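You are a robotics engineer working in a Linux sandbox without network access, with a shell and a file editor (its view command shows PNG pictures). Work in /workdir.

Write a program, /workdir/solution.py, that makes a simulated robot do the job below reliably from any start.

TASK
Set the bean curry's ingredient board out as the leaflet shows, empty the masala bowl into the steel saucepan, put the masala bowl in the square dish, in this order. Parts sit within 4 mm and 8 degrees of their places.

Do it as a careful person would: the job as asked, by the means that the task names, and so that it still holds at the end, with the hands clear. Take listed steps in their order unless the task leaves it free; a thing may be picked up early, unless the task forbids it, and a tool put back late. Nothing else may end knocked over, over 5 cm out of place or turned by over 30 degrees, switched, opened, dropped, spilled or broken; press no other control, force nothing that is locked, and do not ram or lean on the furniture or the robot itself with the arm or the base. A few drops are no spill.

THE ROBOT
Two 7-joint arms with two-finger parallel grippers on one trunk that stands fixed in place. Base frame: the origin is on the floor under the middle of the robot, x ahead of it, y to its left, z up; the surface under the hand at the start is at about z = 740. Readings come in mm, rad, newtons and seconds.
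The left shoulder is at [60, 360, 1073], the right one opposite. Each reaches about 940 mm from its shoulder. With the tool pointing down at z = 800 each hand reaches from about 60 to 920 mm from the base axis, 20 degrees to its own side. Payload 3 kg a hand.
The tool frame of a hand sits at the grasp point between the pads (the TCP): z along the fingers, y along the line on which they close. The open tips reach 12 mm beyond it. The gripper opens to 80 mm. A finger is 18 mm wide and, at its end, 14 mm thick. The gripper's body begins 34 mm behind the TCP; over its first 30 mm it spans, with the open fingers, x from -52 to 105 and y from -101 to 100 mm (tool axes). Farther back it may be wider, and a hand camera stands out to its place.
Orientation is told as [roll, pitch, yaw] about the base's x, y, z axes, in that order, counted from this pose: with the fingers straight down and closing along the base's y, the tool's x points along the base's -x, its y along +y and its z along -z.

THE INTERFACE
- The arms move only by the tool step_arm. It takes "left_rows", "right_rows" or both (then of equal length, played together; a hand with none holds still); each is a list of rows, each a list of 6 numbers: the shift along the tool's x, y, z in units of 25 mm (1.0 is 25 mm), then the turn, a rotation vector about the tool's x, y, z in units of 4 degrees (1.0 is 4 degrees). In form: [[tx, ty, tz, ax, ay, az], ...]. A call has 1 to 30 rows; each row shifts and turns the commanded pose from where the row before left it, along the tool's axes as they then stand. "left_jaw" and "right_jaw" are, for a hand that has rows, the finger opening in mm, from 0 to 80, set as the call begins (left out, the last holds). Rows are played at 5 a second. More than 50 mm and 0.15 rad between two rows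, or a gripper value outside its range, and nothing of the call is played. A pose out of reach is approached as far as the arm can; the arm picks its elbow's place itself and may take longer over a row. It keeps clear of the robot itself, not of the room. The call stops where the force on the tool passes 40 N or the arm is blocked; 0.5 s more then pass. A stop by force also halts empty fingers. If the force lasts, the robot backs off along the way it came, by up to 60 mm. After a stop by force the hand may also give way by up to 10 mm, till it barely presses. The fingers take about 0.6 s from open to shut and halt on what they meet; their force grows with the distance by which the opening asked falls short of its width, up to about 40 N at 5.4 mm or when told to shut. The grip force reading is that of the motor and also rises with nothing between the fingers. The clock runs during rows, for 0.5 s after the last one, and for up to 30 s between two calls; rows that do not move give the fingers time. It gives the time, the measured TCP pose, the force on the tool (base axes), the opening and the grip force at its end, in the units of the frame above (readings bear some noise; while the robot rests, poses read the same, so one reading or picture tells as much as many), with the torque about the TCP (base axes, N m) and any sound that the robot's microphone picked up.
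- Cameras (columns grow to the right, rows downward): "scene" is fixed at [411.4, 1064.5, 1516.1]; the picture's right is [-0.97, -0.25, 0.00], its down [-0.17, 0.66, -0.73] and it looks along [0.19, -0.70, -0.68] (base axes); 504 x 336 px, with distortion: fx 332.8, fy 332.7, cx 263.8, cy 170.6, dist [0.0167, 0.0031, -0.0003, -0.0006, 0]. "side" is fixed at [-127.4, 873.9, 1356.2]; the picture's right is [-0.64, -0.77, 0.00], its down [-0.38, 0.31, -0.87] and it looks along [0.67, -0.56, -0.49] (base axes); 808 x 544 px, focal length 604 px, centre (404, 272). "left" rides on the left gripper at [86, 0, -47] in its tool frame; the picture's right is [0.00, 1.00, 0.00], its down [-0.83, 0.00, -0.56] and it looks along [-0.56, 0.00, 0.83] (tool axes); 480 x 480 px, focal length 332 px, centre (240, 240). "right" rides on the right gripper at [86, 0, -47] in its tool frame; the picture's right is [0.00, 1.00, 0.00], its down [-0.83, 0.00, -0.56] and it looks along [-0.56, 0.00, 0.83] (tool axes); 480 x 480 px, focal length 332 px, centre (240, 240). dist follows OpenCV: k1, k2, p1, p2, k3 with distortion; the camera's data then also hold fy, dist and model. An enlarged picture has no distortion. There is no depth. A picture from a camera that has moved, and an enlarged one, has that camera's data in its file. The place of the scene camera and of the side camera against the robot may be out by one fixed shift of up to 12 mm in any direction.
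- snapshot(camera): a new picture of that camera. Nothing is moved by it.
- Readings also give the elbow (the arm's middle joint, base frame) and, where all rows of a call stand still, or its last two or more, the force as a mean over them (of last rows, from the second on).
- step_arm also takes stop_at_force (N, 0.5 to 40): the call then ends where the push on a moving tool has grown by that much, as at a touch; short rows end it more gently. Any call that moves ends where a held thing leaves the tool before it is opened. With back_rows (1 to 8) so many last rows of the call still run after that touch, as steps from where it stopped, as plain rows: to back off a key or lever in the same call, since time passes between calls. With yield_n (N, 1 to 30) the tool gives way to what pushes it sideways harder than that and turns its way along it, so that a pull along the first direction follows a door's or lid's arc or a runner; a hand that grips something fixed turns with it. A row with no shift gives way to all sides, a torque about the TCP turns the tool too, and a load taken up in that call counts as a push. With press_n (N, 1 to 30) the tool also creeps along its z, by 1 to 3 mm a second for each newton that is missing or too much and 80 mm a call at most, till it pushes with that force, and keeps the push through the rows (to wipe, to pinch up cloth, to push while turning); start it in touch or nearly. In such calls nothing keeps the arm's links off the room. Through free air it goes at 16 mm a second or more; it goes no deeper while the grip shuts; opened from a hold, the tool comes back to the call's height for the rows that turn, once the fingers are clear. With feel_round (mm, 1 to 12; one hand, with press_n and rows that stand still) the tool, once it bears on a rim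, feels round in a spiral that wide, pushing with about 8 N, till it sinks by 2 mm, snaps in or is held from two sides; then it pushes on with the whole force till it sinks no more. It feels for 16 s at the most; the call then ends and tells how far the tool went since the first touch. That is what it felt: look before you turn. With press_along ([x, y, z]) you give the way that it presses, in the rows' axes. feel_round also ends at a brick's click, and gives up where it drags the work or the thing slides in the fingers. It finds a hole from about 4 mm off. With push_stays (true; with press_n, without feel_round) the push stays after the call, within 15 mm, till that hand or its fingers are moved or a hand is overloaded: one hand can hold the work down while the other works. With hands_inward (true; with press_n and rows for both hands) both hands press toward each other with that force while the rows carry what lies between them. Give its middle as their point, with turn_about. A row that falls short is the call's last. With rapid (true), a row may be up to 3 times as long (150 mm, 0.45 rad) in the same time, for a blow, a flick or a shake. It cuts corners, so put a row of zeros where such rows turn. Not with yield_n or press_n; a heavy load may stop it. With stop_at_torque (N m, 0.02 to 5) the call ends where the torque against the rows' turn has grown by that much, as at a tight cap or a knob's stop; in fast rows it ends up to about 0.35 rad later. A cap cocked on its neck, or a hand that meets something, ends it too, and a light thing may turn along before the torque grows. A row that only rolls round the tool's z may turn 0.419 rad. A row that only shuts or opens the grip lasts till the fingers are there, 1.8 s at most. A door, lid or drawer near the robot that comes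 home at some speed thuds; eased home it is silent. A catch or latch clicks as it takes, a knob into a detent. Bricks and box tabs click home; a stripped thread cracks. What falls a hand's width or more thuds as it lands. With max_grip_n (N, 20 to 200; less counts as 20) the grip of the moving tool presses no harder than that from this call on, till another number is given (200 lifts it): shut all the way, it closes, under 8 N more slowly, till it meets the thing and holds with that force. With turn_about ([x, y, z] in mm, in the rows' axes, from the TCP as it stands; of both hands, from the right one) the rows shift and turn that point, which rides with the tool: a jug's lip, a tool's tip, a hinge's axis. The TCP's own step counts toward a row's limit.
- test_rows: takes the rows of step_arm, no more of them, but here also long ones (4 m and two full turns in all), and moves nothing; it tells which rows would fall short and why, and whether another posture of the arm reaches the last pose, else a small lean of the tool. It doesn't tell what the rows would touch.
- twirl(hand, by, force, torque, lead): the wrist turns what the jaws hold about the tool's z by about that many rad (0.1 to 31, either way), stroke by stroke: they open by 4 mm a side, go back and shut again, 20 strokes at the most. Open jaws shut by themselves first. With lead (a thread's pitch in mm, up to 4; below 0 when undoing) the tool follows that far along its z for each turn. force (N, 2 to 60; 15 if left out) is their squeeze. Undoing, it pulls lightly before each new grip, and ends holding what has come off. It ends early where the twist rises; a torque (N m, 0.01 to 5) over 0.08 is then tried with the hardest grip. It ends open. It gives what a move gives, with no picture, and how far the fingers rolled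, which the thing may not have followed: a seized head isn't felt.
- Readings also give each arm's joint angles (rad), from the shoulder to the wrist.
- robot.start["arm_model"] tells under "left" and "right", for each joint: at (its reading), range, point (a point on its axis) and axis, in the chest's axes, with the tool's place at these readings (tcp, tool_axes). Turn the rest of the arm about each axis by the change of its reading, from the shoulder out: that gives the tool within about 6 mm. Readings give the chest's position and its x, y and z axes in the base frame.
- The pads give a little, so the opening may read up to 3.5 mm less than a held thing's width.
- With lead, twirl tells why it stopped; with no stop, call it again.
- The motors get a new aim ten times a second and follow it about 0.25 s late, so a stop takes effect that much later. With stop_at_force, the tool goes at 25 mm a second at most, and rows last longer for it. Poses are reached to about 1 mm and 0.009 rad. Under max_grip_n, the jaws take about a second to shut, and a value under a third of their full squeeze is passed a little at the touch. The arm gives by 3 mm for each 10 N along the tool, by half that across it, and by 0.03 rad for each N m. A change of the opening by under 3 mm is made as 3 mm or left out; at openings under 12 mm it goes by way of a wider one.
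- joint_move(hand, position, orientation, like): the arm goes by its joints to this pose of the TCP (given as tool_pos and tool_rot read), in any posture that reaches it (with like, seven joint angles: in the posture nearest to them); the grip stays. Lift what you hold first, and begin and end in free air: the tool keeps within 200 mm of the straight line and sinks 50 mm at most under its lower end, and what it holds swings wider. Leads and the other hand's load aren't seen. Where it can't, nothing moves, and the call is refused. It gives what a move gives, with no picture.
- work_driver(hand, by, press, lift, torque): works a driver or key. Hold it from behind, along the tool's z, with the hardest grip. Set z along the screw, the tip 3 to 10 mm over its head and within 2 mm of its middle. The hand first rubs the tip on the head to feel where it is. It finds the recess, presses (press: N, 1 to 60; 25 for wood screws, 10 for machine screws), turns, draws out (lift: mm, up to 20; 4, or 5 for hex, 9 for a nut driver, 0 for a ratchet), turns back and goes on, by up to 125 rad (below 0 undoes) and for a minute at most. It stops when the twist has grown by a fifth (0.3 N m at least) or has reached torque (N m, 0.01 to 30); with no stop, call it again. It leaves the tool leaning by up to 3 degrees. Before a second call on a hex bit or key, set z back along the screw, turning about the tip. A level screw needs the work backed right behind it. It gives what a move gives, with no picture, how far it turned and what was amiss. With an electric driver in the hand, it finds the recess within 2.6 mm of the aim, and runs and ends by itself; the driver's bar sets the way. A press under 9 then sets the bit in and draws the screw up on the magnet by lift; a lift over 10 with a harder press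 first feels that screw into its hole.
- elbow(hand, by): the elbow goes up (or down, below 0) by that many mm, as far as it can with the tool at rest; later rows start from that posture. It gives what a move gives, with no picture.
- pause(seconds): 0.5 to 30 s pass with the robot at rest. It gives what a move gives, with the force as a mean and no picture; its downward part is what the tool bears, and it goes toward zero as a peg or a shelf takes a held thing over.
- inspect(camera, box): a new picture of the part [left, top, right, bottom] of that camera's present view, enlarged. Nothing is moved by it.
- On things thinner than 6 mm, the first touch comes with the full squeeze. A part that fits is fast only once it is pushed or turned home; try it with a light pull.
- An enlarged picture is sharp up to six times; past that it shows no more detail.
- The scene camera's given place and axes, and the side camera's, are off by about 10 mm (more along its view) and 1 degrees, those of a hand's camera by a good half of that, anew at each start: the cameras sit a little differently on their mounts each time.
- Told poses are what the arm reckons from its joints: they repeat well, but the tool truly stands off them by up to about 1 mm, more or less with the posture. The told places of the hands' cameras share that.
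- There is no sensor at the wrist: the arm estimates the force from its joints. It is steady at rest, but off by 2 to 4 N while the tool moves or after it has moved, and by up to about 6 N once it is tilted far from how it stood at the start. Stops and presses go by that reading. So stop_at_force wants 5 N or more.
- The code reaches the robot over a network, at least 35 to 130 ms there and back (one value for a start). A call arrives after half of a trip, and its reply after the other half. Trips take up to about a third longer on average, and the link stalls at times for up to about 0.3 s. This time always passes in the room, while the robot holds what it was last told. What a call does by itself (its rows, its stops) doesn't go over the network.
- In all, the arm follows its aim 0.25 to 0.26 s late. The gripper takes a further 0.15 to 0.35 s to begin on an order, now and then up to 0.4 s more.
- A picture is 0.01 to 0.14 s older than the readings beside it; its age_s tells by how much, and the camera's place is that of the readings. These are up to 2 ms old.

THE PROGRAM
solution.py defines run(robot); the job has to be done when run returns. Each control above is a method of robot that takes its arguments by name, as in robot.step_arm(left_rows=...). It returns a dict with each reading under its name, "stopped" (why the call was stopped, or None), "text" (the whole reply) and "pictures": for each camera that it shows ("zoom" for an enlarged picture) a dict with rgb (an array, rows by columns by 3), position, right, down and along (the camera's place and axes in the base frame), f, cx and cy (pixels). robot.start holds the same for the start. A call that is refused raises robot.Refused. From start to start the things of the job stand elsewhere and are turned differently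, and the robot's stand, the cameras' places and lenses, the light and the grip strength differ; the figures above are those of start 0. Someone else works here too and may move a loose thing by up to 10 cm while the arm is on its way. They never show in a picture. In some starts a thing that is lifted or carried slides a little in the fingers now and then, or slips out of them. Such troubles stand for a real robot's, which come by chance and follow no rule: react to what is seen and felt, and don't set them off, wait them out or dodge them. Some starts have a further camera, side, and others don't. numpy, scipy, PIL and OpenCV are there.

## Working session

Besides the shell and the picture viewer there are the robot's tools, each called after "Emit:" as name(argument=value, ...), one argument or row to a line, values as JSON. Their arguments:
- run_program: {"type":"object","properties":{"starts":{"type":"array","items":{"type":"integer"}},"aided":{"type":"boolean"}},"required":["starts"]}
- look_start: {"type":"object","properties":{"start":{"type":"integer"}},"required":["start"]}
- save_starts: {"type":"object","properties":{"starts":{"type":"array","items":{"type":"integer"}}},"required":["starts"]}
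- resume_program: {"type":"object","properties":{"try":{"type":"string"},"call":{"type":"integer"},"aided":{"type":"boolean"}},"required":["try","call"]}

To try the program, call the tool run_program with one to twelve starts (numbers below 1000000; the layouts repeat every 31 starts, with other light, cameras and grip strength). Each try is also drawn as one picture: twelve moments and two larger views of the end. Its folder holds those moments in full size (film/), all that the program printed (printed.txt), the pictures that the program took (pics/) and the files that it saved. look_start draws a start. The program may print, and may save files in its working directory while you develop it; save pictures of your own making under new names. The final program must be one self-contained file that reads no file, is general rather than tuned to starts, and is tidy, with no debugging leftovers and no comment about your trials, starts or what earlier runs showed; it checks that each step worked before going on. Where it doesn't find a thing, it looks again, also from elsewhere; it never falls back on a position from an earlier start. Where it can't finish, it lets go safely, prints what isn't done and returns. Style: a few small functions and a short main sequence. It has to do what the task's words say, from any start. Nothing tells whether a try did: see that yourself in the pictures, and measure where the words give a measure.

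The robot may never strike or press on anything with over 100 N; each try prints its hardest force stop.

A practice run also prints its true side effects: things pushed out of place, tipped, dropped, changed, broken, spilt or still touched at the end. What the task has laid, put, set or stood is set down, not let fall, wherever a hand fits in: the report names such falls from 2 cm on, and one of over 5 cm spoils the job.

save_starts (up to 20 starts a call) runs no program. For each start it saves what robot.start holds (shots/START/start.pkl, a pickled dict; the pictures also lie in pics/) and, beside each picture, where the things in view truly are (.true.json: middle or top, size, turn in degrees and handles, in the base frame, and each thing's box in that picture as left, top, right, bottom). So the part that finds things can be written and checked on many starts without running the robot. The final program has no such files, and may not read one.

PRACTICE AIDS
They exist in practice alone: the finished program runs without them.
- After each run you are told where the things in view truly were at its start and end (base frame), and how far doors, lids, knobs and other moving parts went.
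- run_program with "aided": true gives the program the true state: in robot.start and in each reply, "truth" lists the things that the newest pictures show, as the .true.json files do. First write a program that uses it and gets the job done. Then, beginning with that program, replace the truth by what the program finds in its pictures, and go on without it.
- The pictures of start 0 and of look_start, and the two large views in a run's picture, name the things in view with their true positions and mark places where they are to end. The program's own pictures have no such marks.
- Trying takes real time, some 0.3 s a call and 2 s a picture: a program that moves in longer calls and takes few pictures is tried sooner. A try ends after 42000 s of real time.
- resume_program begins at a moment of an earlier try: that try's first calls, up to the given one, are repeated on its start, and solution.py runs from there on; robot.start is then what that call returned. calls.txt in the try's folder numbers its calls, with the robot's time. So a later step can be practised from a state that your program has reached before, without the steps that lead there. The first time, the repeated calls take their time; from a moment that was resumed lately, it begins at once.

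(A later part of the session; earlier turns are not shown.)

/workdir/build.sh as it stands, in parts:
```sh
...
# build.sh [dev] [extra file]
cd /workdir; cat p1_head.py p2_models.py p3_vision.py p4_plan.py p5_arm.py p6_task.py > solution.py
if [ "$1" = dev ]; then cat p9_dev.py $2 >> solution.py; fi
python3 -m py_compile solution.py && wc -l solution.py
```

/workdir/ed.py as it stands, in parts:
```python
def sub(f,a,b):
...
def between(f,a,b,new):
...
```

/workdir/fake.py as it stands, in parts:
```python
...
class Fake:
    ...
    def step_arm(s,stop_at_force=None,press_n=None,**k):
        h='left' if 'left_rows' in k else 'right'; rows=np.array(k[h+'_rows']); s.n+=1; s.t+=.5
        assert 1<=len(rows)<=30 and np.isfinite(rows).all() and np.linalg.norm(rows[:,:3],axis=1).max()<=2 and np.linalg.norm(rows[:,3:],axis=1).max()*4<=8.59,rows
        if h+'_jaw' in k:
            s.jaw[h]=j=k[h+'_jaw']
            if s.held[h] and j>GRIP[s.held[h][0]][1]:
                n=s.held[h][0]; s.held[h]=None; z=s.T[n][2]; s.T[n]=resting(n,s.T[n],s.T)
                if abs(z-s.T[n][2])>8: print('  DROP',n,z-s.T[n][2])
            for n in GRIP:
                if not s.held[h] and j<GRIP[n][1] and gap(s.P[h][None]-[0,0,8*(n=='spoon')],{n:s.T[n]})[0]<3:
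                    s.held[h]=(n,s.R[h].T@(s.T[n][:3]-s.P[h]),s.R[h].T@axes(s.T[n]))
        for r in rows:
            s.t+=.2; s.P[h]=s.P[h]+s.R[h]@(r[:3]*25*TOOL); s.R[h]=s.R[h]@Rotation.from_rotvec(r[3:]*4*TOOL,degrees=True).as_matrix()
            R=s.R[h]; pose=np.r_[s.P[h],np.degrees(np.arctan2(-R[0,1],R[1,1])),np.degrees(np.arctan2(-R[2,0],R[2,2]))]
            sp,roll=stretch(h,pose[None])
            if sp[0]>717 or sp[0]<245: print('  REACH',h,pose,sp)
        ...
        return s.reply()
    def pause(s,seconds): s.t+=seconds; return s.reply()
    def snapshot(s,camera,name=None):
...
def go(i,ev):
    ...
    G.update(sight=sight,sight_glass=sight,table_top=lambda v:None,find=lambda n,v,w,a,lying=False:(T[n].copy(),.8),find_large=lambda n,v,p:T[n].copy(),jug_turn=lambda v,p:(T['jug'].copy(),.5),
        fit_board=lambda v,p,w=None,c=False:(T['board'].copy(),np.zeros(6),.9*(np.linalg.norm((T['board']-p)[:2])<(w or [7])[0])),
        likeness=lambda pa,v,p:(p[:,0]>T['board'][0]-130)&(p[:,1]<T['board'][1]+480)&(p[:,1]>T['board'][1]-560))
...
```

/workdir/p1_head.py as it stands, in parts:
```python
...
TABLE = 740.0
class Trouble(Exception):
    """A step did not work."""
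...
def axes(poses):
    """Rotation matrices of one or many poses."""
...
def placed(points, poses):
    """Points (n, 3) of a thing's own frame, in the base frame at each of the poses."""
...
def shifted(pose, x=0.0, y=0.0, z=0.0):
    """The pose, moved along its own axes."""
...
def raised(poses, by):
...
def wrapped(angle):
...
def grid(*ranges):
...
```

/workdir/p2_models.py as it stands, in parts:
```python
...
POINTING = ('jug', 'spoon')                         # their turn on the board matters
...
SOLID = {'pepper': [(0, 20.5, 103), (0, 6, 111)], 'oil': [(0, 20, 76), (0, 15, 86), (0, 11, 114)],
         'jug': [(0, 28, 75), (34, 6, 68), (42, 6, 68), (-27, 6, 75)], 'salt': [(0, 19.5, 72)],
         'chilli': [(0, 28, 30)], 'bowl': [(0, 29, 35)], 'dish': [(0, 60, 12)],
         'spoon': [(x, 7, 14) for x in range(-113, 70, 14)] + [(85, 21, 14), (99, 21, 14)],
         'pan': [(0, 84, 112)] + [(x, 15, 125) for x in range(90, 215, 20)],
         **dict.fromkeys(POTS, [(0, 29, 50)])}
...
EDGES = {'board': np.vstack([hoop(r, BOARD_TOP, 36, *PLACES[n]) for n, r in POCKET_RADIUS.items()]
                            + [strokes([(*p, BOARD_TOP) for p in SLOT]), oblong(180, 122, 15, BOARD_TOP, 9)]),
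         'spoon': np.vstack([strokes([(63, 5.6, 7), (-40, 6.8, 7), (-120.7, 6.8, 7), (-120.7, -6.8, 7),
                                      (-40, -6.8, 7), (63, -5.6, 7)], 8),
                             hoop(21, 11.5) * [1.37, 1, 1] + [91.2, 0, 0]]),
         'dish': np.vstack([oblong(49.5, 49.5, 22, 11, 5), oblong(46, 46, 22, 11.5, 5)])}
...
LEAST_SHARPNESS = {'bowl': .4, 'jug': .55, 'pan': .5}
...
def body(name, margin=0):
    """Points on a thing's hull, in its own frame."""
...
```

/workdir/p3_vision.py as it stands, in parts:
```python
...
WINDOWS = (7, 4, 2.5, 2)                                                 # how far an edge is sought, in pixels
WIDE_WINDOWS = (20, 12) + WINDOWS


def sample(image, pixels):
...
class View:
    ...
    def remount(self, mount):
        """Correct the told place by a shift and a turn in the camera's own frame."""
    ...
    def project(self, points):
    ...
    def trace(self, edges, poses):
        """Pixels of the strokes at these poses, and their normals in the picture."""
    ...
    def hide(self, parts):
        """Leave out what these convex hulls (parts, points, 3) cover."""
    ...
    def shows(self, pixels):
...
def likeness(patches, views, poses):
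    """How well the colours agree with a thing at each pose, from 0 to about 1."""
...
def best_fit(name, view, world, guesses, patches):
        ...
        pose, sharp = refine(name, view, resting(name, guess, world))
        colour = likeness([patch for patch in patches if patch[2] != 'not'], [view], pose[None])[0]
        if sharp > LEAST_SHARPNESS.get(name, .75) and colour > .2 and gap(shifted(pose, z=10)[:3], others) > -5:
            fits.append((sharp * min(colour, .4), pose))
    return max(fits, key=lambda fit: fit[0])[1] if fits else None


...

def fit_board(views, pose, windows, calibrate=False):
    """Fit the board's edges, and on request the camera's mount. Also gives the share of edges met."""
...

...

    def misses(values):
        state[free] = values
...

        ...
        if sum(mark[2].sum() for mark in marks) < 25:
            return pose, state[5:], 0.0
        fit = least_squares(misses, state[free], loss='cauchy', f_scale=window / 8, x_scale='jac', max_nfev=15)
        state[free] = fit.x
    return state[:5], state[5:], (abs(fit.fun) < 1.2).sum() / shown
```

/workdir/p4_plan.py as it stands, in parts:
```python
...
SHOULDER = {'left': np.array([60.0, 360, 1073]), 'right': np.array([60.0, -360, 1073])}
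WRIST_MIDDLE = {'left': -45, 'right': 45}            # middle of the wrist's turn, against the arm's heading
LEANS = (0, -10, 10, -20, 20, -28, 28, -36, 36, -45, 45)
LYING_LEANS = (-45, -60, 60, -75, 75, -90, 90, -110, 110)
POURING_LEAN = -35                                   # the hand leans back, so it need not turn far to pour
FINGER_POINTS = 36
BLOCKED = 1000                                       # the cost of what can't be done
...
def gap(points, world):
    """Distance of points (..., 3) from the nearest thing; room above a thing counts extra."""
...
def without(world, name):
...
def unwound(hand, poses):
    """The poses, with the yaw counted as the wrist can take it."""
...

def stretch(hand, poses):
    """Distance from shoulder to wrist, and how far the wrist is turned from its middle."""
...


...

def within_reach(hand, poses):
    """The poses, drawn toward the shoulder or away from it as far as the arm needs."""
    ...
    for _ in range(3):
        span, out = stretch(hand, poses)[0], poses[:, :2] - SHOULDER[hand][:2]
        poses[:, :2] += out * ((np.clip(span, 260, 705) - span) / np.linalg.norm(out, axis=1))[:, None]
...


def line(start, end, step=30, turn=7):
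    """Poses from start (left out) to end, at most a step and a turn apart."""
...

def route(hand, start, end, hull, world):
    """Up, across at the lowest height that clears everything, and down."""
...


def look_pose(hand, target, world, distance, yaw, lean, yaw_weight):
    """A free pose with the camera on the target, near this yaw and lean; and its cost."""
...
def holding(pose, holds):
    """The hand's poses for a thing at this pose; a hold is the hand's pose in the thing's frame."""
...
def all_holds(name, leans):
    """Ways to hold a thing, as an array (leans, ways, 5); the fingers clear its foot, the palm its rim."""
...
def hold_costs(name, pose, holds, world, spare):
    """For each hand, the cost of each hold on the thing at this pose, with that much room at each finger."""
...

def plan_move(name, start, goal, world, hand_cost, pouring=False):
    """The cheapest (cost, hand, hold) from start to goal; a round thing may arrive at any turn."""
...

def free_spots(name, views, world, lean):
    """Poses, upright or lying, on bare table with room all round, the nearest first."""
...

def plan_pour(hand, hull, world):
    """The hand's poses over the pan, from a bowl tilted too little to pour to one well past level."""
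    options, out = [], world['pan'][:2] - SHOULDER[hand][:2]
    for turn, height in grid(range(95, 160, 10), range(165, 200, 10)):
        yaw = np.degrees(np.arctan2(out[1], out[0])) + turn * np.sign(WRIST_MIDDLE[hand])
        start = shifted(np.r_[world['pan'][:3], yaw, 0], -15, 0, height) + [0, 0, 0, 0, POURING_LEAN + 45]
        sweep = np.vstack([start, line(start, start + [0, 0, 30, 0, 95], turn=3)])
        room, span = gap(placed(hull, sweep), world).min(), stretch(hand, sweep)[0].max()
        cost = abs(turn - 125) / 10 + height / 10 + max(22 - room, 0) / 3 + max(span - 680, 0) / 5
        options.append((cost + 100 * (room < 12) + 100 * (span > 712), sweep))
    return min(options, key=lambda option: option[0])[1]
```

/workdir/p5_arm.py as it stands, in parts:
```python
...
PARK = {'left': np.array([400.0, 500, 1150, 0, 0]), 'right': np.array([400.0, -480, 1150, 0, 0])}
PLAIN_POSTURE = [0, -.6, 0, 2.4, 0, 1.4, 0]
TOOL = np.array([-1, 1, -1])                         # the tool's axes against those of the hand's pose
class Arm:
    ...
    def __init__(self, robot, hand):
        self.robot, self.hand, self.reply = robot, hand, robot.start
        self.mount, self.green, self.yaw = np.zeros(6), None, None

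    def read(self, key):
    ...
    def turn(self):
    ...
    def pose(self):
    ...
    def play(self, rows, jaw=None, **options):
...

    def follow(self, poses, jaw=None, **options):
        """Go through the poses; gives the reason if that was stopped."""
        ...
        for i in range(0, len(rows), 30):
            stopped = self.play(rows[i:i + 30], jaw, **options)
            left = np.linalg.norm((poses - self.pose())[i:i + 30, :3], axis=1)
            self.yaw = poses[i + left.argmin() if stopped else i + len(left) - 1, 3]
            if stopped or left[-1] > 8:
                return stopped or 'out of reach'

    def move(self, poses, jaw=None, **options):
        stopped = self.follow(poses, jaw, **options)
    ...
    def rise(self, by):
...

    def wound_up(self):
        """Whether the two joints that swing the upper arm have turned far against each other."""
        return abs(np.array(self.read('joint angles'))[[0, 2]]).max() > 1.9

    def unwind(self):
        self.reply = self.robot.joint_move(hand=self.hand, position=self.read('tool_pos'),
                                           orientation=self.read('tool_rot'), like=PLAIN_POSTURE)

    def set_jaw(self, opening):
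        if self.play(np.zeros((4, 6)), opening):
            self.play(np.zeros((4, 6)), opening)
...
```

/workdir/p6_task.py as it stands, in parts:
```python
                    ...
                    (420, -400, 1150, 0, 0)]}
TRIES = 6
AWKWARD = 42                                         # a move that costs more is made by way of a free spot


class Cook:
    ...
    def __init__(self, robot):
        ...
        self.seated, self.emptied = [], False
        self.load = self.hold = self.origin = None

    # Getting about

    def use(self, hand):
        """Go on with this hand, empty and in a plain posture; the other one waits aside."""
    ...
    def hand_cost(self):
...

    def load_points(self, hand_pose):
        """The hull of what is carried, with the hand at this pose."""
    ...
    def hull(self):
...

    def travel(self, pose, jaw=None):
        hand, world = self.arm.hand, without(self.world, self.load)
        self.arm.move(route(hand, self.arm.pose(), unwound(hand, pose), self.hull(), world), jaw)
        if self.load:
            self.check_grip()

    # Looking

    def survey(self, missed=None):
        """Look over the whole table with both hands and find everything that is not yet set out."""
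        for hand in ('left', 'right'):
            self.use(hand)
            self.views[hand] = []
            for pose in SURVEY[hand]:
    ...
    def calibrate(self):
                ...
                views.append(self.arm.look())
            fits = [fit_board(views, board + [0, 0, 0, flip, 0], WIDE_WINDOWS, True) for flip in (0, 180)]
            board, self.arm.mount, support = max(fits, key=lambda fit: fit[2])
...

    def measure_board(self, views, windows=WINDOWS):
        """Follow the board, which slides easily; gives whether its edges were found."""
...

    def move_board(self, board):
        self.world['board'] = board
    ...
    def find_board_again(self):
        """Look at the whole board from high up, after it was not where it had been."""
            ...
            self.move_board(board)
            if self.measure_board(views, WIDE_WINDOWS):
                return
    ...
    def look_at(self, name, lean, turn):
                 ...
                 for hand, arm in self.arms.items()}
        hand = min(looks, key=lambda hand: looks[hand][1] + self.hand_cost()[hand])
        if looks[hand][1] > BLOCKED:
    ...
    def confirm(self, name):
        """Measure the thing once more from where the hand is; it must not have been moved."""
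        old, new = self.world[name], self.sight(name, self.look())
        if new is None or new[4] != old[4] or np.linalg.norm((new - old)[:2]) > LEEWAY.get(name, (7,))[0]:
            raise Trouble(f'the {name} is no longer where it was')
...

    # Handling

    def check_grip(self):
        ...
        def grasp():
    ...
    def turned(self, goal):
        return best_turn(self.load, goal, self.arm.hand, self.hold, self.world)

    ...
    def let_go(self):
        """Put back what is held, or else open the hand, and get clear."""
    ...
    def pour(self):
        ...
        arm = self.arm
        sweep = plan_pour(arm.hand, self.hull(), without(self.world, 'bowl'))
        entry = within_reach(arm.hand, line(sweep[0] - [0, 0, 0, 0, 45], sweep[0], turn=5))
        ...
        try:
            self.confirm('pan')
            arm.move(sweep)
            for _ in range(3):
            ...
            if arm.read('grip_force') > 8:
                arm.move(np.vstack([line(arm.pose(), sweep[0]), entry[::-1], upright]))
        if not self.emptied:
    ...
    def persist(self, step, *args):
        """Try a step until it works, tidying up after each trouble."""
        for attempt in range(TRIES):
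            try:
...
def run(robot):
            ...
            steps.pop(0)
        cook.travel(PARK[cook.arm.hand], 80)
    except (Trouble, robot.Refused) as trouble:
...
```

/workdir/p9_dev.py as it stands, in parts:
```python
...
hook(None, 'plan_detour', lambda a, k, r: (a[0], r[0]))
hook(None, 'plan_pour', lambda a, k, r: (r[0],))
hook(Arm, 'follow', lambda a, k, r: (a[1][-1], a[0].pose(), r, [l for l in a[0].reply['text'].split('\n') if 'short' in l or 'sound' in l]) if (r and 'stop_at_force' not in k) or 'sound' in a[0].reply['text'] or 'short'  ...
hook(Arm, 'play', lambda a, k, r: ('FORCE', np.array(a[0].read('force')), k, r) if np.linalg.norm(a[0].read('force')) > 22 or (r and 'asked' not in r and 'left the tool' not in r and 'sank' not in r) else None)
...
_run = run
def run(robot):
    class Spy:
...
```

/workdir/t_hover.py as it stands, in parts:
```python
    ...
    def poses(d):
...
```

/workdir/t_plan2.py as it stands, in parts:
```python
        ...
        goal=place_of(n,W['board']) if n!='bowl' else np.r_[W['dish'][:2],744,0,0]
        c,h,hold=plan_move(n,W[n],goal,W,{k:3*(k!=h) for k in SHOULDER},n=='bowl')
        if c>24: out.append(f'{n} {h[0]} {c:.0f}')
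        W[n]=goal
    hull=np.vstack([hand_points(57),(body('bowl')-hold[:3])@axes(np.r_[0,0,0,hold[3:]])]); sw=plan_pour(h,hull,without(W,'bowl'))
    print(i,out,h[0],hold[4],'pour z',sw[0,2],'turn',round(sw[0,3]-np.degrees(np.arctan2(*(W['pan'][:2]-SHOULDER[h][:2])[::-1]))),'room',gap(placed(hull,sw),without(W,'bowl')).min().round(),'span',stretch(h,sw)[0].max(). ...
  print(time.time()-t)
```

```bash
cd /workdir
cat > e1.py <<'E'
from ed import *
# ---- vision
sub('p3_vision.py',"""        colour = likeness([patch for patch in patches if patch[2] != 'not'], [view], pose[None])[0]
        if sharp > LEAST_SHARPNESS.get(name, .75) and colour > .2 and gap(shifted(pose, z=10)[:3], others) > -5:
            fits.append((sharp * min(colour, .4), pose))
    return max(fits, key=lambda fit: fit[0])[1] if fits else None
""","""        shown = [patch for patch in patches
                 if patch[2] != 'not' and view.shows(view.project(placed(patch[0], pose))).any()]
        colour = likeness(shown, [view], pose[None])[0] if shown else 0
        if sharp > LEAST_SHARPNESS.get(name, .75) and colour > .2 and gap(shifted(pose, z=10)[:3], others) > -5:
            fits.append((sharp * min(colour, .4), pose))
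    return max(fits, key=lambda fit: fit[0])[1] if fits else None
""")
between('p3_vision.py','def fit_board(','    def misses(','''def fit_board(views, pose, windows, free):
    """Fit the board's edges by these of its shifts and turns; gives its pose, the mount and the share met."""
    state = np.zeros(9)

    def board():
        return shifted(pose, *state[:2]) + [0, 0, 0, state[2], 0]

    def traces():
        return [(view.remount(state[3:]) if free == WITH_MOUNT else view).trace(EDGES['board'], board())
                for view in views]

''')
sub('p3_vision.py',"return pose, state[5:], 0.0","return pose, state[3:], 0.0")
sub('p3_vision.py',"return state[:5], state[5:], (abs","return board(), state[3:], (abs")
sub('p3_vision.py',"WIDE_WINDOWS = (20, 12) + WINDOWS\n","WIDE_WINDOWS = (20, 12) + WINDOWS\nSIDEWAYS, FLAT, WITH_MOUNT = [1, 2], [0, 1, 2], [*range(9)]              # what a fit of the board may change\n")
# ---- plan
between('p4_plan.py','def stretch(','def within_reach(','''def posture(hand, poses):
    """Distance from shoulder to wrist, the wrist's roll against the arm's heading, and its bend."""
    x, y, z = np.moveaxis(axes(poses), -1, 0)
    arm = poses[:, :3] + 207 * z - SHOULDER[hand]
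    out = arm - z * (arm * z).sum(1, keepdims=True)
    out /= np.linalg.norm(out, axis=1, keepdims=True)
    span = np.linalg.norm(arm - 88 * out, axis=1)
    roll = np.degrees(np.arctan2(-(out * y).sum(1), (out * x).sum(1))) * np.sign(WRIST_MIDDLE[hand])
    bend = np.arccos(-(arm * z).sum(1) / span) - np.arccos(np.minimum((span ** 2 + 47600) / (786 * span), 1))
    return span, 45 + wrapped(roll - 45), np.degrees(bend) - 12


def strain(hand, poses):
    """A cost for awkward poses, for those out of reach, and for those where the other arm waits."""
    span, roll, bend = posture(hand, poses)
    cost = sum(np.maximum(excess, 0) for excess in
               ((span - 640) / 8, (320 - span) / 10, (abs(roll - 45) - 110) / 8, (10 - bend) / 2))
    across = placed([[0, 0, 150]], poses)[:, 0, 1] * -np.sign(SHOULDER[hand][1])
    return cost + BLOCKED * ((span > 712) | (span < 255) | (abs(roll - 45) > 150) | (across > 240))


''')
sub('p4_plan.py',"span, out = stretch(hand, poses)[0]","span, out = posture(hand, poses)[0]")
between('p4_plan.py','def route(','def look_pose(','''def chain(corners, step=30, turn=7):
    return np.vstack([line(a, b, step, turn) for a, b in zip(corners, corners[1:])])


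def routes(hand, start, end, hull, world):
    """Ways up, across and down that clear everything: the plain one, then higher ones or with the tool upright."""
    low, high = sorted((start[2], end[2]))
    for least, upright in ((high, False), (high + 100, False), (low, True), (high + 100, True)):
        for z in np.arange(min(least, 1200), 1250, 10):
            over = [raised(pose, max(z - pose[2], 0)) for pose in (start, end)]
            over[1:1] = [pose * [1, 1, 1, 1, 0] for pose in over] * upright
            across = within_reach(hand, np.vstack([over[0], chain(over, 20, 6)]))
            points = placed(hull, across)
            if gap(points, world).min() > 24 and points[..., 2].min() > TABLE + 20:
                break
        yield chain(np.vstack([start, across, end]))


''')
between('p4_plan.py','def plan_move(','def free_spots(','''def plan_move(name, start, goal, world, bias, pouring=False):
    """The cheapest (cost, hand, hold) from start to goal; a round thing may arrive at any turn."""
    holds, plans = all_holds(name, [POURING_LEAN] if pouring else LYING_LEANS if start[4] else LEANS), []
    hands = sorted(SHOULDER, key=lambda hand: np.linalg.norm(world['pan'][:3] - SHOULDER[hand]))[:2 - pouring]
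    picks, puts = hold_costs(name, start, holds, world, 8), hold_costs(name, goal, holds, world, 4.5)
    for hand in hands:
        for ways, pick, put in zip(holds, picks[hand], puts[hand]):
            cost = pick + (put if name in POINTING else put.min()) + bias(hand, ways)
            if pouring:
                cost += abs(posture(hand, holding(start, ways))[1] - POURING_ROLL) / 20
            plans.append((cost.min(), hand, ways[cost.argmin()]))
    return min(plans, key=lambda plan: plan[0])


def best_turn(name, goal, hand, hold, yaw, world):
    """The goal of a round thing, turned so that the hand has room and need not turn far from this yaw."""
    if name in POINTING or goal[4]:
        return goal
    turns = grid([0], [0], [0], range(0, 360, 10), [0])
    swing = abs(unwound(hand, holding(goal, hold + turns))[:, 3] - yaw)
    return goal + turns[(hold_costs(name, goal, hold + turns[None], world, 4.5)[hand] + swing / 80).argmin()]


''')
s=open('p4_plan.py').read().replace('hand_cost','bias'); open('p4_plan.py','w').write(s)
between('p4_plan.py','def plan_pour(',None,'''def plan_pour(hand, hull, world):
    """Sweeps of the hand over the pan that tip the bowl from too little to pour to well past level, the best first."""
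    options, out = [], world['pan'][:2] - SHOULDER[hand][:2]
    for roll, height in grid(range(95, 160, 10), range(165, 200, 10)):
        yaw = np.degrees(np.arctan2(out[1], out[0])) + roll * np.sign(WRIST_MIDDLE[hand])
        start = shifted(np.r_[world['pan'][:3], yaw, 0], -15, 0, height) + [0, 0, 0, 0, POURING_LEAN + 45]
        sweep = np.vstack([start, line(start, start + [0, 0, 30, 0, 95], turn=3)])
        room, span = gap(placed(hull, sweep), world).min(), posture(hand, sweep)[0].max()
        cost = abs(roll - POURING_ROLL) / 10 + height / 10 + max(22 - room, 0) / 3 + max(span - 680, 0) / 5
        options += [(cost, sweep)] * bool(room > 12)
    return [sweep for _, sweep in sorted(options, key=lambda option: option[0])]
''')
sub('p4_plan.py',"FINGER_POINTS = 36","POURING_ROLL = 125\nFINGER_POINTS = 36")
# ---- arm
between('p5_arm.py','    def follow(','            stopped = self.play(rows[i','''    def rows(self, poses):
        places = np.vstack([self.read('tool_pos'), poses[:, :3]])
        turns = np.concatenate([self.turn()[None], axes(poses)]) * TOOL
        steps = Rotation.from_matrix(np.swapaxes(turns[:-1], 1, 2) @ turns[1:]).as_rotvec(degrees=True)
        return np.c_[np.einsum('nij,ni->nj', turns[:-1], np.diff(places, axis=0)) / 25, steps / 4]

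    def reaches(self, poses):
        rows = self.rows(poses[np.unique(np.linspace(0, len(poses) - 1, 30).round().astype(int))])
        return 'every row is in reach' in self.robot.test_rows(**{f'{self.hand}_rows': rows.tolist()})['text']

    def follow(self, poses, jaw=None, **options):
        """Go through the poses; gives the reason if that was stopped."""
        rows = self.rows(poses)
        for i in range(0, len(rows), 30):
''')
sub('p5_arm.py',"""            if stopped or left[-1] > 8:
                return stopped or 'out of reach'
""","""            if stopped or left[-1] > 8:
                self.stuck |= not stopped
                return stopped or 'out of reach'
""")
sub('p5_arm.py',"self.mount, self.green, self.yaw = np.zeros(6), None, None","self.mount, self.green, self.yaw, self.stuck = np.zeros(6), None, None, False")
between('p5_arm.py','    def wound_up(','    def set_jaw(','''    def wound_up(self):
        """Whether the arm has got stuck, or the joints that swing its upper part have turned far."""
        return self.stuck or abs(np.array(self.read('joint angles'))[[0, 2]]).max() > 1.9

    def unwind(self):
        self.stuck, self.yaw = False, None
        self.reply = self.robot.joint_move(hand=self.hand, position=PARK[self.hand][:3].tolist(),
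                                           orientation=[0, 0, 0], like=PLAIN_POSTURE)

''')
# ---- task
f='p6_task.py'
between(f,'    def use(','    def load_points(','''    def park(self):
        """Take the empty hand aside, and its arm back to a plain posture."""
        try:
            self.travel(PARK[self.arm.hand], 80)
        except Trouble:
            self.arm.rise(200)
        if self.arm.wound_up():
            self.arm.unwind()

    def use(self, hand):
        """Go on with this hand; the other one waits aside."""
        if self.arm.hand != hand or self.arm.wound_up():
            self.park()
            self.arm = self.arms[hand]

    def bias(self, hand, holds):
        """A cost for changing hands, and for holds like those that have failed in this step."""
        again = [abs(wrapped(holds[:, 3] - hold[3])) < 35 for other, hold in self.failed if other == hand]
        return 3 * (hand != self.arm.hand) + 6 * sum(again)

''')
between(f,'    def travel(','    # Looking','''    def travel(self, pose, jaw=None):
        arm, world = self.arm, without(self.world, self.load)
        ways = routes(arm.hand, arm.pose(), unwound(arm.hand, pose), self.hull(), world)
        way = next(filter(arm.reaches, ways), None)
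        if way is None:
            arm.stuck = True
            raise Trouble(f'there is no way for the {arm.hand} arm')
        arm.move(way, jaw)
        if self.load:
            self.check_grip()

''')
sub(f,"        self.load = self.hold = self.origin = None\n","        self.load = self.hold = self.origin = None\n        self.plan, self.failed = (None, None), []\n")
sub(f,"WIDE_WINDOWS, True) for flip","WIDE_WINDOWS, WITH_MOUNT) for flip")
between(f,'    def measure_board(','    def move_board(','''    def measure_board(self, views):
        """Follow the board, which slides easily; gives whether its edges were found."""
        for view in views:
            for name in self.world.keys() & SOLID.keys() - {self.load}:
                view.hide(placed(body(name, 3), self.world[name]).reshape(-1, 16, 3))
        free = SIDEWAYS if self.load == 'spoon' else FLAT      # the slot is then seen end-on
        for windows in (WINDOWS, WIDE_WINDOWS):
            board, _, support = fit_board(views, self.world['board'], windows, free)
            if support > .65:
                self.move_board(board)
                return True

''')
sub(f,"if self.measure_board(views, WIDE_WINDOWS):","if self.measure_board(views):")
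sub(f,"looks[hand][1] + self.hand_cost()[hand])","looks[hand][1] + 3 * (hand != self.arm.hand))")
between(f,'        if new is None or new[4] != old[4] or','    # Handling','''        if new is None or new[4] != old[4] or np.linalg.norm((new - old)[:2]) > DRIFT.get(name, 7):
            raise Trouble(f'the {name} is no longer where it was')
        if name != 'spoon':                                    # seen end-on, it is measured less well than before
            self.world[name] = old + np.clip(new - old, -2.5, 2.5) * [1, 1, 0, 0, 0]

''')
sub(f,"TRIES = 6\n","TRIES = 6\nDRIFT = {'spoon': 5, 'dish': 8, 'pan': 16}           # more than this between two looks means that it was moved\n")
sub(f,"""        self.use(hand)
        self.travel(raised(grasp(), 70)""","""        self.plan = hand, hold
        self.use(hand)
        self.travel(raised(grasp(), 70)""")
sub(f,"self.arm.hand, self.hold, self.world)","self.arm.hand, self.hold, self.arm.pose()[3], self.world)")
s=open(f).read().replace('self.hand_cost()','self.bias'); open(f,'w').write(s)
between(f,"        sweep = plan_pour(arm.hand","        try:\n            self.confirm('pan')",'''        for sweep in plan_pour(arm.hand, self.hull(), without(self.world, 'bowl'))[:10]:
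            entry = within_reach(arm.hand, np.linspace(sweep[0] - [0, 0, 0, 0, 45], sweep[0], 10))
            self.travel(entry[0])
            if arm.reaches(np.vstack([entry, sweep])):
                break
        else:
            raise Trouble('there is no way to tip the bowl over the pan')
        arm.move(entry)
''')
sub(f,"entry[::-1], upright]))","entry[::-1]]))")
between(f,"        for attempt in range(TRIES):","def run(robot)",'''        self.failed = []
        for attempt in range(TRIES):
            try:
                return step(*args)
            except Trouble as trouble:
                print(f'Trouble: {trouble}.')
                self.failed.append(self.plan)
                self.let_go()
                if attempt == TRIES - 1:
                    raise
                if isinstance(trouble, BoardMoved):
                    self.find_board_again()


''')
sub(f,"cook.travel(PARK[cook.arm.hand], 80)","cook.park()")
# dev
sub('p9_dev.py',"lambda a, k, r: (r[0],))\nhook(Arm, 'follow'","lambda a, k, r: (len(r), r[0][0]))\nhook(Arm, 'reaches', lambda a, k, r: None if r else (a[0].hand, a[0].pose(), a[1][-1], np.degrees(a[0].read('joint angles')).round()))\nhook(Arm, 'follow'")
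sub('fake.py',"sp,roll=stretch(h,pose[None])","sp=posture(h,pose[None])[0]")
sub('fake.py',"    def pause(","    def test_rows(s,**k): return dict(text='every row is in reach')\n    def pause(")
E
python3 e1.py; sed -i 's/{k:3\*(k!=h) for k in SHOULDER}/lambda k,w:3*(k!=h)/; s/sw=plan_pour(h,hull,without(W,.bowl.))/&[0]/; s/stretch(/posture(/' t_plan2.py; sed -i "s/print(i,out,h\[0\],hold\[4\],/print(i,out,np.round(posture(h,holding(W0,hold)[None])).ravel(),/; s/        W\[n\]=goal/        W0=W[n]; W[n]=goal/" t_plan2.py; ./build.sh dev; python3 t_plan2.py | cut -c1-120; python3 - <<'E'
from dev import *
for p in ([484,-34,1185.5,0,0],[578,-161,915,54,-35]): print(posture('right',np.array([p])))
E
```

```text
1279 solution.py
0 ['bowl r 37'] [576. -88.  26.] pour z 915.0 turn 125 room 36.0 span 533.0
1 ['spoon r 32', 'bowl r 35'] [403. 123.  32.] pour z 915.0 turn 125 room 23.0 span 613.0
2 ['bowl r 35'] [418. -91.   8.] pour z 915.0 turn 125 room 36.0 span 553.0
3 ['spoon l 25', 'bowl r 29'] [313.  97.  -1.] pour z 915.0 turn 115 room 28.0 span 663.0
4 ['bowl r 34'] [477. -81.   8.] pour z 915.0 turn 125 room 36.0 span 557.0
5 ['jug r 1029'] [482. 137.  50.] pour z 915.0 turn 125 room 36.0 span 614.0
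6 ['bowl r 35'] [581. 173.  72.] pour z 915.0 turn 125 room 36.0 span 525.0
7 ['spoon l 24'] [395. 125.  33.] pour z 915.0 turn 125 room 36.0 span 635.0
8 ['jug r 25', 'salt r 1025'] [527. 151.  61.] pour z 915.0 turn 125 room 36.0 span 691.0
9 [] [533. 127.  50.] pour z 915.0 turn 125 room 36.0 span 668.0
10 [] [533. 123.  47.] pour z 915.0 turn 125 room 36.0 span 631.0
11 ['spoon l 32'] [477. 149.  54.] pour z 925.0 turn 125 room 24.0 span 632.0
12 [] [465. 128.  43.] pour z 915.0 turn 125 room 36.0 span 685.0
13 ['spoon l 27', 'bowl r 29'] [412. 149.  47.] pour z 915.0 turn 125 room 24.0 span 589.0
14 [] [494.  99.  24.] pour z 915.0 turn 125 room 36.0 span 618.0
15 [] [522. 142.  57.] pour z 915.0 turn 125 room 36.0 span 604.0
16 ['jug l 31'] [513. 126.  47.] pour z 915.0 turn 125 room 36.0 span 628.0
17 ['spoon l 47'] [424. 148.  48.] pour z 915.0 turn 125 room 36.0 span 620.0
18 ['spoon l 28', 'bowl r 33'] [464. 151.  54.] pour z 915.0 turn 125 room 36.0 span 459.0
19 [] [350. 146.  40.] pour z 915.0 turn 125 room 36.0 span 471.0
20 [] [418. 131.  39.] pour z 915.0 turn 125 room 36.0 span 579.0
21 ['bowl r 25'] [432. 137.  44.] pour z 915.0 turn 125 room 36.0 span 507.0
22 ['bowl r 37'] [445. 145.  49.] pour z 915.0 turn 125 room 36.0 span 513.0
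23 ['spoon l 30'] [460. 130.  44.] pour z 915.0 turn 125 room 36.0 span 602.0
24 [] [508. 132.  50.] pour z 915.0 turn 125 room 36.0 span 589.0
25 [] [493. 115.  37.] pour z 915.0 turn 125 room 36.0 span 589.0
26 ['bowl r 37'] [359. -98.   6.] pour z 915.0 turn 125 room 36.0 span 539.0
27 [] [438. 127.  39.] pour z 915.0 turn 125 room 35.0 span 608.0
28 ['jug r 1019', 'spoon l 26'] [518. 126.  48.] pour z 915.0 turn 125 room 36.0 span 604.0
29 ['spoon l 26'] [495. 125.  44.] pour z 915.0 turn 125 room 36.0 span 578.0
30 ['bowl r 36'] [380. -99.  10.] pour z 915.0 turn 125 room 36.0 span 526.0
37.596168518066406
(array([549.31]), array([-37.56]), array([77.58]))
(array([381.56]), array([46.11]), array([-1.66]))
```

```bash
cd /workdir && sed -i "s/fit_board=lambda v,p,w=None,c=False/fit_board=lambda v,p,w,c/" fake.py && python3 -W ignore fake.py 3,26,8 move:jug
```

```text
Trouble: the jug is no longer where it was.
Done.
3 t 489 calls 176 pics 75 minroom (np.float64(1.9), 'oil', 147)
Trouble: the jug is no longer where it was.
Done.
26 t 483 calls 175 pics 75 minroom (np.float64(3.4), 'dish', 470)
Trouble: the jug is no longer where it was.
Done.
8 t 571 calls 196 pics 78 minroom (np.float64(1.1), 'oil', 207)
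```

Emit:
run_program(
  starts=[96,99,104,105,106,107,119,123],
  aided=true,
)

```text
start 96: the program ran to its end; ended at 609 s after 410 calls; force stops 0; side effects: none; picture: runs/017_start96/film.png
truly, at the start (base frame, mm): ingredient board middle [536.0, 10.0, 749.0], turned -90.0 degrees; curry spoon middle [519.0, 229.0, 747.0], turned 0.0 degrees; oil cruet middle [718.0, 131.0, 797.0], turned 172.0 degrees; pepper grinder middle [643.0, 486.0, 795.0], turned 51.0 degrees; salt cellar middle [706.0, 252.0, 776.0], turned 48.0 degrees; tomato jug middle [743.0, -43.0, 778.0], turned -97.0 degrees; chickpea pot middle [607.0, 408.0, 765.0], turned 170.0 degrees; butter bean pot middle [402.0, 350.0, 765.0], turned -113.0 degrees; baked bean pot middle [585.0, 320.0, 765.0], turned 82.0 degrees; chilli dish middle [421.0, 494.0, 755.0], turned -68.0 degrees; masala bowl middle [352.0, -86.0, 757.0], turned 0.0 degrees; steel saucepan middle [793.0, -273.0, 787.0], turned -99.0 degrees; saucer top [428.0, -314.0, 744.0], turned -167.0 degrees
truly, at the end (base frame, mm): ingredient board middle [536.0, 10.0, 749.0], turned -90.0 degrees; curry spoon middle [450.0, 9.0, 758.0], turned -90.0 degrees; oil cruet middle [620.0, 138.0, 808.0], turned 172.0 degrees; pepper grinder middle [620.0, 56.0, 806.0], turned 61.0 degrees; salt cellar middle [620.0, -21.0, 787.0], turned 17.0 degrees; tomato jug middle [620.0, -120.0, 789.0], turned -91.0 degrees; chickpea pot middle [532.0, 139.0, 776.0], turned -150.0 degrees; butter bean pot middle [531.0, 53.0, 776.0], turned 47.0 degrees; baked bean pot middle [531.0, -34.0, 776.0], turned -148.0 degrees; chilli dish middle [532.0, -120.0, 766.0], turned -139.0 degrees; masala bowl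 middle [428.0, -314.0, 761.0], turned 1.0 degrees; steel saucepan middle [793.0, -273.0, 787.0], turned -99.0 degrees; saucer top [428.0, -314.0, 744.0], turned -167.0 degrees; square dish middle [428.0, -314.0, 746.0], turned -167.0 degrees
Trouble: the left arm did not get there (out of reach).
Done.

start 99: the program ran to its end; ended at 589 s after 396 calls; force stops 0; side effects: none; picture: runs/017_start99/film.png
truly, at the start (base frame, mm): ingredient board middle [594.0, 151.0, 749.0], turned -90.0 degrees; curry spoon middle [534.0, 405.0, 747.0], turned -3.0 degrees; oil cruet middle [802.0, 53.0, 797.0], turned -63.0 degrees; pepper grinder middle [530.0, 588.0, 795.0], turned 99.0 degrees; salt cellar middle [803.0, 592.0, 776.0], turned 177.0 degrees; tomato jug middle [816.0, 294.0, 778.0], turned 61.0 degrees; chickpea pot middle [566.0, 671.0, 765.0], turned 138.0 degrees; butter bean pot middle [509.0, 509.0, 765.0], turned -79.0 degrees; baked bean pot middle [769.0, 410.0, 765.0], turned 48.0 degrees; chilli dish middle [665.0, 507.0, 755.0], turned -89.0 degrees; masala bowl middle [516.0, -92.0, 757.0], turned 152.0 degrees; steel saucepan middle [736.0, -250.0, 790.0], turned -8.0 degrees; saucer top [483.0, -224.0, 744.0], turned -116.0 degrees; cork mat middle [659.0, -146.0, 744.0], turned -84.0 degrees; square dish middle [483.0, -224.0, 746.0], turned -116.0 degrees
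truly, at the end (base frame, mm): ingredient board middle [594.0, 151.0, 749.0], turned -90.0 degrees; curry spoon middle [508.0, 149.0, 758.0], turned -90.0 degrees; oil cruet middle [677.0, 279.0, 808.0], turned 147.0 degrees; pepper grinder middle [679.0, 198.0, 806.0], turned 99.0 degrees; salt cellar middle [679.0, 120.0, 787.0], turned -163.0 degrees; tomato jug middle [678.0, 21.0, 789.0], turned -89.0 degrees; chickpea pot middle [590.0, 279.0, 776.0], turned 19.0 degrees; butter bean pot middle [590.0, 193.0, 776.0], turned -69.0 degrees; baked bean pot middle [590.0, 109.0, 776.0], turned 29.0 degrees; chilli dish middle [590.0, 22.0, 766.0], turned 60.0 degrees; masala bowl middle [484.0, -223.0, 761.0], turned 42.0 degrees; steel saucepan middle [736.0, -250.0, 790.0], turned -8.0 degrees; saucer top [483.0, -224.0, 744.0], turned -116.0 degrees
Trouble: the butter beans is no longer where it was.
Done.

start 104: the program ran to its end; ended at 624 s after 405 calls; force stops 0; side effects: none; picture: runs/017_start104/film.png
truly, at the start (base frame, mm): ingredient board middle [599.0, 19.0, 749.0], turned -92.0 degrees; curry spoon middle [626.0, 238.0, 747.0], turned 0.0 degrees; oil cruet middle [800.0, 250.0, 797.0], turned 111.0 degrees; pepper grinder middle [690.0, 512.0, 795.0], turned -146.0 degrees; salt cellar middle [817.0, 395.0, 776.0], turned -149.0 degrees; tomato jug middle [826.0, -80.0, 778.0], turned 11.0 degrees; chickpea pot middle [617.0, 409.0, 765.0], turned 165.0 degrees; butter bean pot middle [509.0, 355.0, 765.0], turned -49.0 degrees; baked bean pot middle [555.0, 535.0, 765.0], turned 148.0 degrees; chilli dish middle [634.0, 318.0, 755.0], turned -121.0 degrees; masala bowl middle [492.0, -252.0, 757.0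], turned -154.0 degrees; steel saucepan middle [787.0, -347.0, 792.0], turned -89.0 degrees; saucer top [523.0, -368.0, 744.0], turned -97.0 degrees
truly, at the end (base frame, mm): ingredient board middle [599.0, 19.0, 749.0], turned -92.0 degrees; curry spoon middle [513.0, 25.0, 758.0], turned -93.0 degrees; oil cruet middle [689.0, 144.0, 808.0], turned 119.0 degrees; pepper grinder middle [686.0, 62.0, 806.0], turned -139.0 degrees; salt cellar middle [682.0, -17.0, 787.0], turned -122.0 degrees; tomato jug middle [676.0, -116.0, 789.0], turned -93.0 degrees; chickpea pot middle [601.0, 148.0, 776.0], turned 162.0 degrees; butter bean pot middle [598.0, 62.0, 776.0], turned 39.0 degrees; baked bean pot middle [593.0, -25.0, 776.0], turned -105.0 degrees; chilli dish middle [590.0, -111.0, 766.0], turned -64.0 degrees; masala bowl middle [522.0, -370.0, 761.0], turned 176.0 degrees; steel saucepan middle [787.0, -347.0, 792.0], turned -89.0 degrees; saucer top [523.0, -368.0, 744.0], turned -97.0 degrees; square dish middle [523.0, -368.0, 746.0], turned -97.0 degrees
Done.

start 105: the program ran to its end; ended at 777 s after 512 calls; force stops 0; side effects: none; picture: runs/017_start105/film.png
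truly, at the start (base frame, mm): ingredient board middle [639.0, 10.0, 749.0], turned -95.0 degrees; curry spoon middle [626.0, 238.0, 747.0], turned 0.0 degrees; oil cruet middle [819.0, -13.0, 797.0], turned -152.0 degrees; pepper grinder middle [675.0, 481.0, 795.0], turned -17.0 degrees; salt cellar middle [573.0, 390.0, 776.0], turned -114.0 degrees; tomato jug middle [864.0, -137.0, 778.0], turned -33.0 degrees; chickpea pot middle [854.0, 284.0, 765.0], turned 141.0 degrees; butter bean pot middle [589.0, 312.0, 765.0], turned -104.0 degrees; baked bean pot middle [723.0, 321.0, 765.0], turned 65.0 degrees; chilli dish middle [836.0, 418.0, 755.0], turned 47.0 degrees; masala bowl middle [522.0, -250.0, 757.0], turned 78.0 degrees; steel saucepan middle [897.0, -370.0, 788.0], turned -33.0 degrees; saucer top [570.0, -417.0, 744.0], turned -80.0 degrees; cork mat middle [744.0, -329.0, 744.0], turned -76.0 degrees
truly, at the end (base frame, mm): ingredient board middle [639.0, 10.0, 749.0], turned -95.0 degrees; curry spoon middle [554.0, 17.0, 758.0], turned -95.0 degrees; oil cruet middle [732.0, 130.0, 808.0], turned 123.0 degrees; pepper grinder middle [725.0, 49.0, 806.0], turned -2.0 degrees; salt cellar middle [720.0, -29.0, 787.0], turned -108.0 degrees; tomato jug middle [711.0, -127.0, 789.0], turned -96.0 degrees; chickpea pot middle [646.0, 138.0, 776.0], turned 66.0 degrees; butter bean pot middle [639.0, 52.0, 776.0], turned -98.0 degrees; baked bean pot middle [631.0, -34.0, 776.0], turned 70.0 degrees; chilli dish middle [625.0, -119.0, 766.0], turned 22.0 degrees; masala bowl middle [571.0, -418.0, 761.0], turned 78.0 degrees; steel saucepan middle [897.0, -370.0, 788.0], turned -33.0 degrees; saucer top [570.0, -417.0, 744.0], turned -80.0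 degrees; square dish middle [570.0, -417.0, 746.0], turned -80.0 degrees
Trouble: the baked beans is no longer where it was.
Trouble: the spoon is not at its place.
Done.

start 106: the program ran to its end; ended at 642 s after 428 calls; force stops 0; side effects: none; picture: runs/017_start106/film.png
truly, at the start (base frame, mm): ingredient board middle [516.0, 111.0, 749.0], turned -95.0 degrees; curry spoon middle [526.0, 338.0, 747.0], turned 0.0 degrees; oil cruet middle [616.0, 418.0, 797.0], turned 130.0 degrees; pepper grinder middle [534.0, 419.0, 795.0], turned -177.0 degrees; salt cellar middle [707.0, 503.0, 776.0], turned -94.0 degrees; tomato jug middle [751.0, -4.0, 778.0], turned -35.0 degrees; chickpea pot middle [473.0, 505.0, 765.0], turned -175.0 degrees; butter bean pot middle [415.0, 414.0, 765.0], turned 68.0 degrees; baked bean pot middle [737.0, 364.0, 765.0], turned -64.0 degrees; chilli dish middle [475.0, 608.0, 755.0], turned 63.0 degrees; masala bowl middle [374.0, -145.0, 757.0], turned -96.0 degrees; steel saucepan middle [674.0, -247.0, 798.0], turned 176.0 degrees; saucer top [443.0, -254.0, 744.0], turned -103.0 degrees; cork mat middle [633.0, -221.0, 744.0], turned -101.0 degrees
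truly, at the end (base frame, mm): ingredient board middle [516.0, 111.0, 749.0], turned -95.0 degrees; curry spoon middle [431.0, 119.0, 758.0], turned -95.0 degrees; oil cruet middle [612.0, 233.0, 808.0], turned 124.0 degrees; pepper grinder middle [605.0, 150.0, 806.0], turned 167.0 degrees; salt cellar middle [598.0, 73.0, 787.0], turned -106.0 degrees; tomato jug middle [588.0, -27.0, 789.0], turned -95.0 degrees; chickpea pot middle [525.0, 240.0, 776.0], turned 140.0 degrees; butter bean pot middle [516.0, 154.0, 776.0], turned -148.0 degrees; baked bean pot middle [508.0, 68.0, 776.0], turned -60.0 degrees; chilli dish middle [500.0, -18.0, 766.0], turned 27.0 degrees; masala bowl middle [444.0, -254.0, 761.0], turned -85.0 degrees; steel saucepan middle [674.0, -247.0, 798.0], turned 176.0 degrees; saucer top [443.0, -254.0, 744.0], turned -103.0 degrees
Trouble: the salt is no longer where it was.
Trouble: the right arm did not get there (out of reach).
Done.

start 107: the program ran to its end; ended at 844 s after 536 calls; force stops 0; side effects: none; picture: runs/017_start107/film.png
truly, at the start (base frame, mm): ingredient board middle [630.0, 120.0, 749.0], turned -91.0 degrees; curry spoon middle [624.0, 345.0, 747.0], turned 0.0 degrees; oil cruet middle [809.0, 285.0, 797.0], turned -177.0 degrees; pepper grinder middle [461.0, 227.0, 795.0], turned 93.0 degrees; salt cellar middle [803.0, 533.0, 776.0], turned 149.0 degrees; tomato jug middle [837.0, -45.0, 778.0], turned -145.0 degrees; chickpea pot middle [823.0, 430.0, 765.0], turned 156.0 degrees; butter bean pot middle [629.0, 430.0, 765.0], turned -99.0 degrees; baked bean pot middle [840.0, 138.0, 765.0], turned 20.0 degrees; chilli dish middle [533.0, 428.0, 755.0], turned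 -58.0 degrees; masala bowl middle [581.0, -117.0, 757.0], turned -86.0 degrees; steel saucepan middle [837.0, -285.0, 787.0], turned 10.0 degrees; saucer top [505.0, -273.0, 744.0], turned -94.0 degrees
truly, at the end (base frame, mm): ingredient board middle [630.0, 120.0, 749.0], turned -91.0 degrees; curry spoon middle [624.0, 345.0, 747.0], turned 0.0 degrees; oil cruet middle [716.0, 247.0, 808.0], turned -148.0 degrees; pepper grinder middle [714.0, 166.0, 806.0], turned 93.0 degrees; salt cellar middle [712.0, 88.0, 787.0], turned 159.0 degrees; tomato jug middle [713.0, -12.0, 789.0], turned -91.0 degrees; chickpea pot middle [628.0, 248.0, 776.0], turned 115.0 degrees; butter bean pot middle [626.0, 162.0, 776.0], turned -60.0 degrees; baked bean pot middle [850.0, 120.0, 767.0], turned 8.0 degrees; chilli dish middle [623.0, -10.0, 766.0], turned 12.0 degrees; masala bowl middle [581.0, -117.0, 757.0], turned -86.0 degrees; steel saucepan middle [837.0, -285.0, 787.0], turned 10.0 degrees; saucer top [505.0, -273.0, 744.0], turned -94.0 degrees; leaflet middle [994.0, 311.0, 873.0], turned -90.0 degrees
Trouble: the baked beans is no longer where it was.
Trouble: the left arm did not get there (stopped in row 4 (left hand): the held thing left the tool; the commanded pose is now the measured one).
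Trouble: the baked beans was not found.
Trouble: the baked beans was not found.
Trouble: no way to bring the baked beans to its place.
Trouble: no way to bring the baked beans to its place.
Stopped: no way to bring the baked beans to its place.
Not done: set out the baked beans, set out the spoon, empty the masala bowl, put the bowl in the dish

start 119: the program ran to its end; ended at 605 s after 389 calls; force stops 0; side effects: none; picture: runs/017_start119/film.png
truly, at the start (base frame, mm): ingredient board middle [586.0, 66.0, 749.0], turned -90.0 degrees; curry spoon middle [576.0, 288.0, 747.0], turned 0.0 degrees; oil cruet middle [611.0, 360.0, 797.0], turned -161.0 degrees; pepper grinder middle [418.0, 40.0, 795.0], turned 79.0 degrees; salt cellar middle [490.0, 376.0, 776.0], turned 126.0 degrees; tomato jug middle [800.0, -61.0, 778.0], turned 84.0 degrees; chickpea pot middle [767.0, 268.0, 765.0], turned -20.0 degrees; butter bean pot middle [614.0, 470.0, 765.0], turned -106.0 degrees; baked bean pot middle [707.0, 376.0, 765.0], turned -94.0 degrees; chilli dish middle [753.0, 474.0, 755.0], turned -161.0 degrees; masala bowl middle [486.0, -236.0, 757.0], turned 25.0 degrees; steel saucepan middle [747.0, -251.0, 795.0], turned -15.0 degrees; saucer top [487.0, -364.0, 744.0], turned -121.0 degrees
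truly, at the end (base frame, mm): ingredient board middle [586.0, 66.0, 749.0], turned -90.0 degrees; curry spoon middle [500.0, 66.0, 758.0], turned -90.0 degrees; oil cruet middle [671.0, 196.0, 808.0], turned -161.0 degrees; pepper grinder middle [672.0, 113.0, 806.0], turned 119.0 degrees; salt cellar middle [670.0, 34.0, 787.0], turned 96.0 degrees; tomato jug middle [670.0, -64.0, 789.0], turned -91.0 degrees; chickpea pot middle [583.0, 195.0, 776.0], turned -40.0 degrees; butter bean pot middle [582.0, 110.0, 776.0], turned -6.0 degrees; baked bean pot middle [582.0, 23.0, 776.0], turned -124.0 degrees; chilli dish middle [582.0, -63.0, 766.0], turned -61.0 degrees; masala bowl middle [488.0, -365.0, 761.0], turned -145.0 degrees; steel saucepan middle [747.0, -251.0, 795.0], turned -15.0 degrees; saucer top [487.0, -364.0, 744.0], turned -121.0 degrees; square dish middle [487.0, -364.0, 746.0], turned -121.0 degrees
Done.

start 123: the program ran to its end; ended at 585 s after 385 calls; force stops 0; side effects: none; picture: runs/017_start123/film.png
truly, at the start (base frame, mm): ingredient board middle [586.0, 110.0, 749.0], turned -90.0 degrees; curry spoon middle [602.0, 355.0, 747.0], turned -6.0 degrees; oil cruet middle [812.0, 461.0, 797.0], turned -145.0 degrees; pepper grinder middle [567.0, 601.0, 795.0], turned 177.0 degrees; salt cellar middle [778.0, 563.0, 776.0], turned -117.0 degrees; tomato jug middle [781.0, 141.0, 778.0], turned 129.0 degrees; chickpea pot middle [645.0, 468.0, 765.0], turned -105.0 degrees; butter bean pot middle [539.0, 451.0, 765.0], turned -62.0 degrees; baked bean pot middle [824.0, 356.0, 765.0], turned -171.0 degrees; chilli dish middle [461.0, 555.0, 755.0], turned -96.0 degrees; masala bowl middle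 [475.0, -157.0, 757.0], turned -118.0 degrees; steel saucepan middle [713.0, -244.0, 795.0], turned -41.0 degrees; saucer top [469.0, -290.0, 744.0], turned -94.0 degrees; cork mat middle [664.0, -202.0, 744.0], turned -103.0 degrees
truly, at the end (base frame, mm): ingredient board middle [586.0, 110.0, 749.0], turned -90.0 degrees; curry spoon middle [499.0, 109.0, 758.0], turned -90.0 degrees; oil cruet middle [670.0, 238.0, 808.0], turned -144.0 degrees; pepper grinder middle [670.0, 158.0, 806.0], turned 167.0 degrees; salt cellar middle [670.0, 78.0, 787.0], turned -107.0 degrees; tomato jug middle [671.0, -20.0, 789.0], turned -89.0 degrees; chickpea pot middle [583.0, 238.0, 776.0], turned -4.0 degrees; butter bean pot middle [583.0, 152.0, 776.0], turned -71.0 degrees; baked bean pot middle [583.0, 67.0, 776.0], turned -121.0 degrees; chilli dish middle [582.0, -19.0, 766.0], turned -145.0 degrees; masala bowl middle [469.0, -287.0, 761.0], turned 61.0 degrees; steel saucepan middle [713.0, -244.0, 795.0], turned -41.0 degrees; saucer top [469.0, -290.0, 744.0], turned -94.0 degrees
Done.
```

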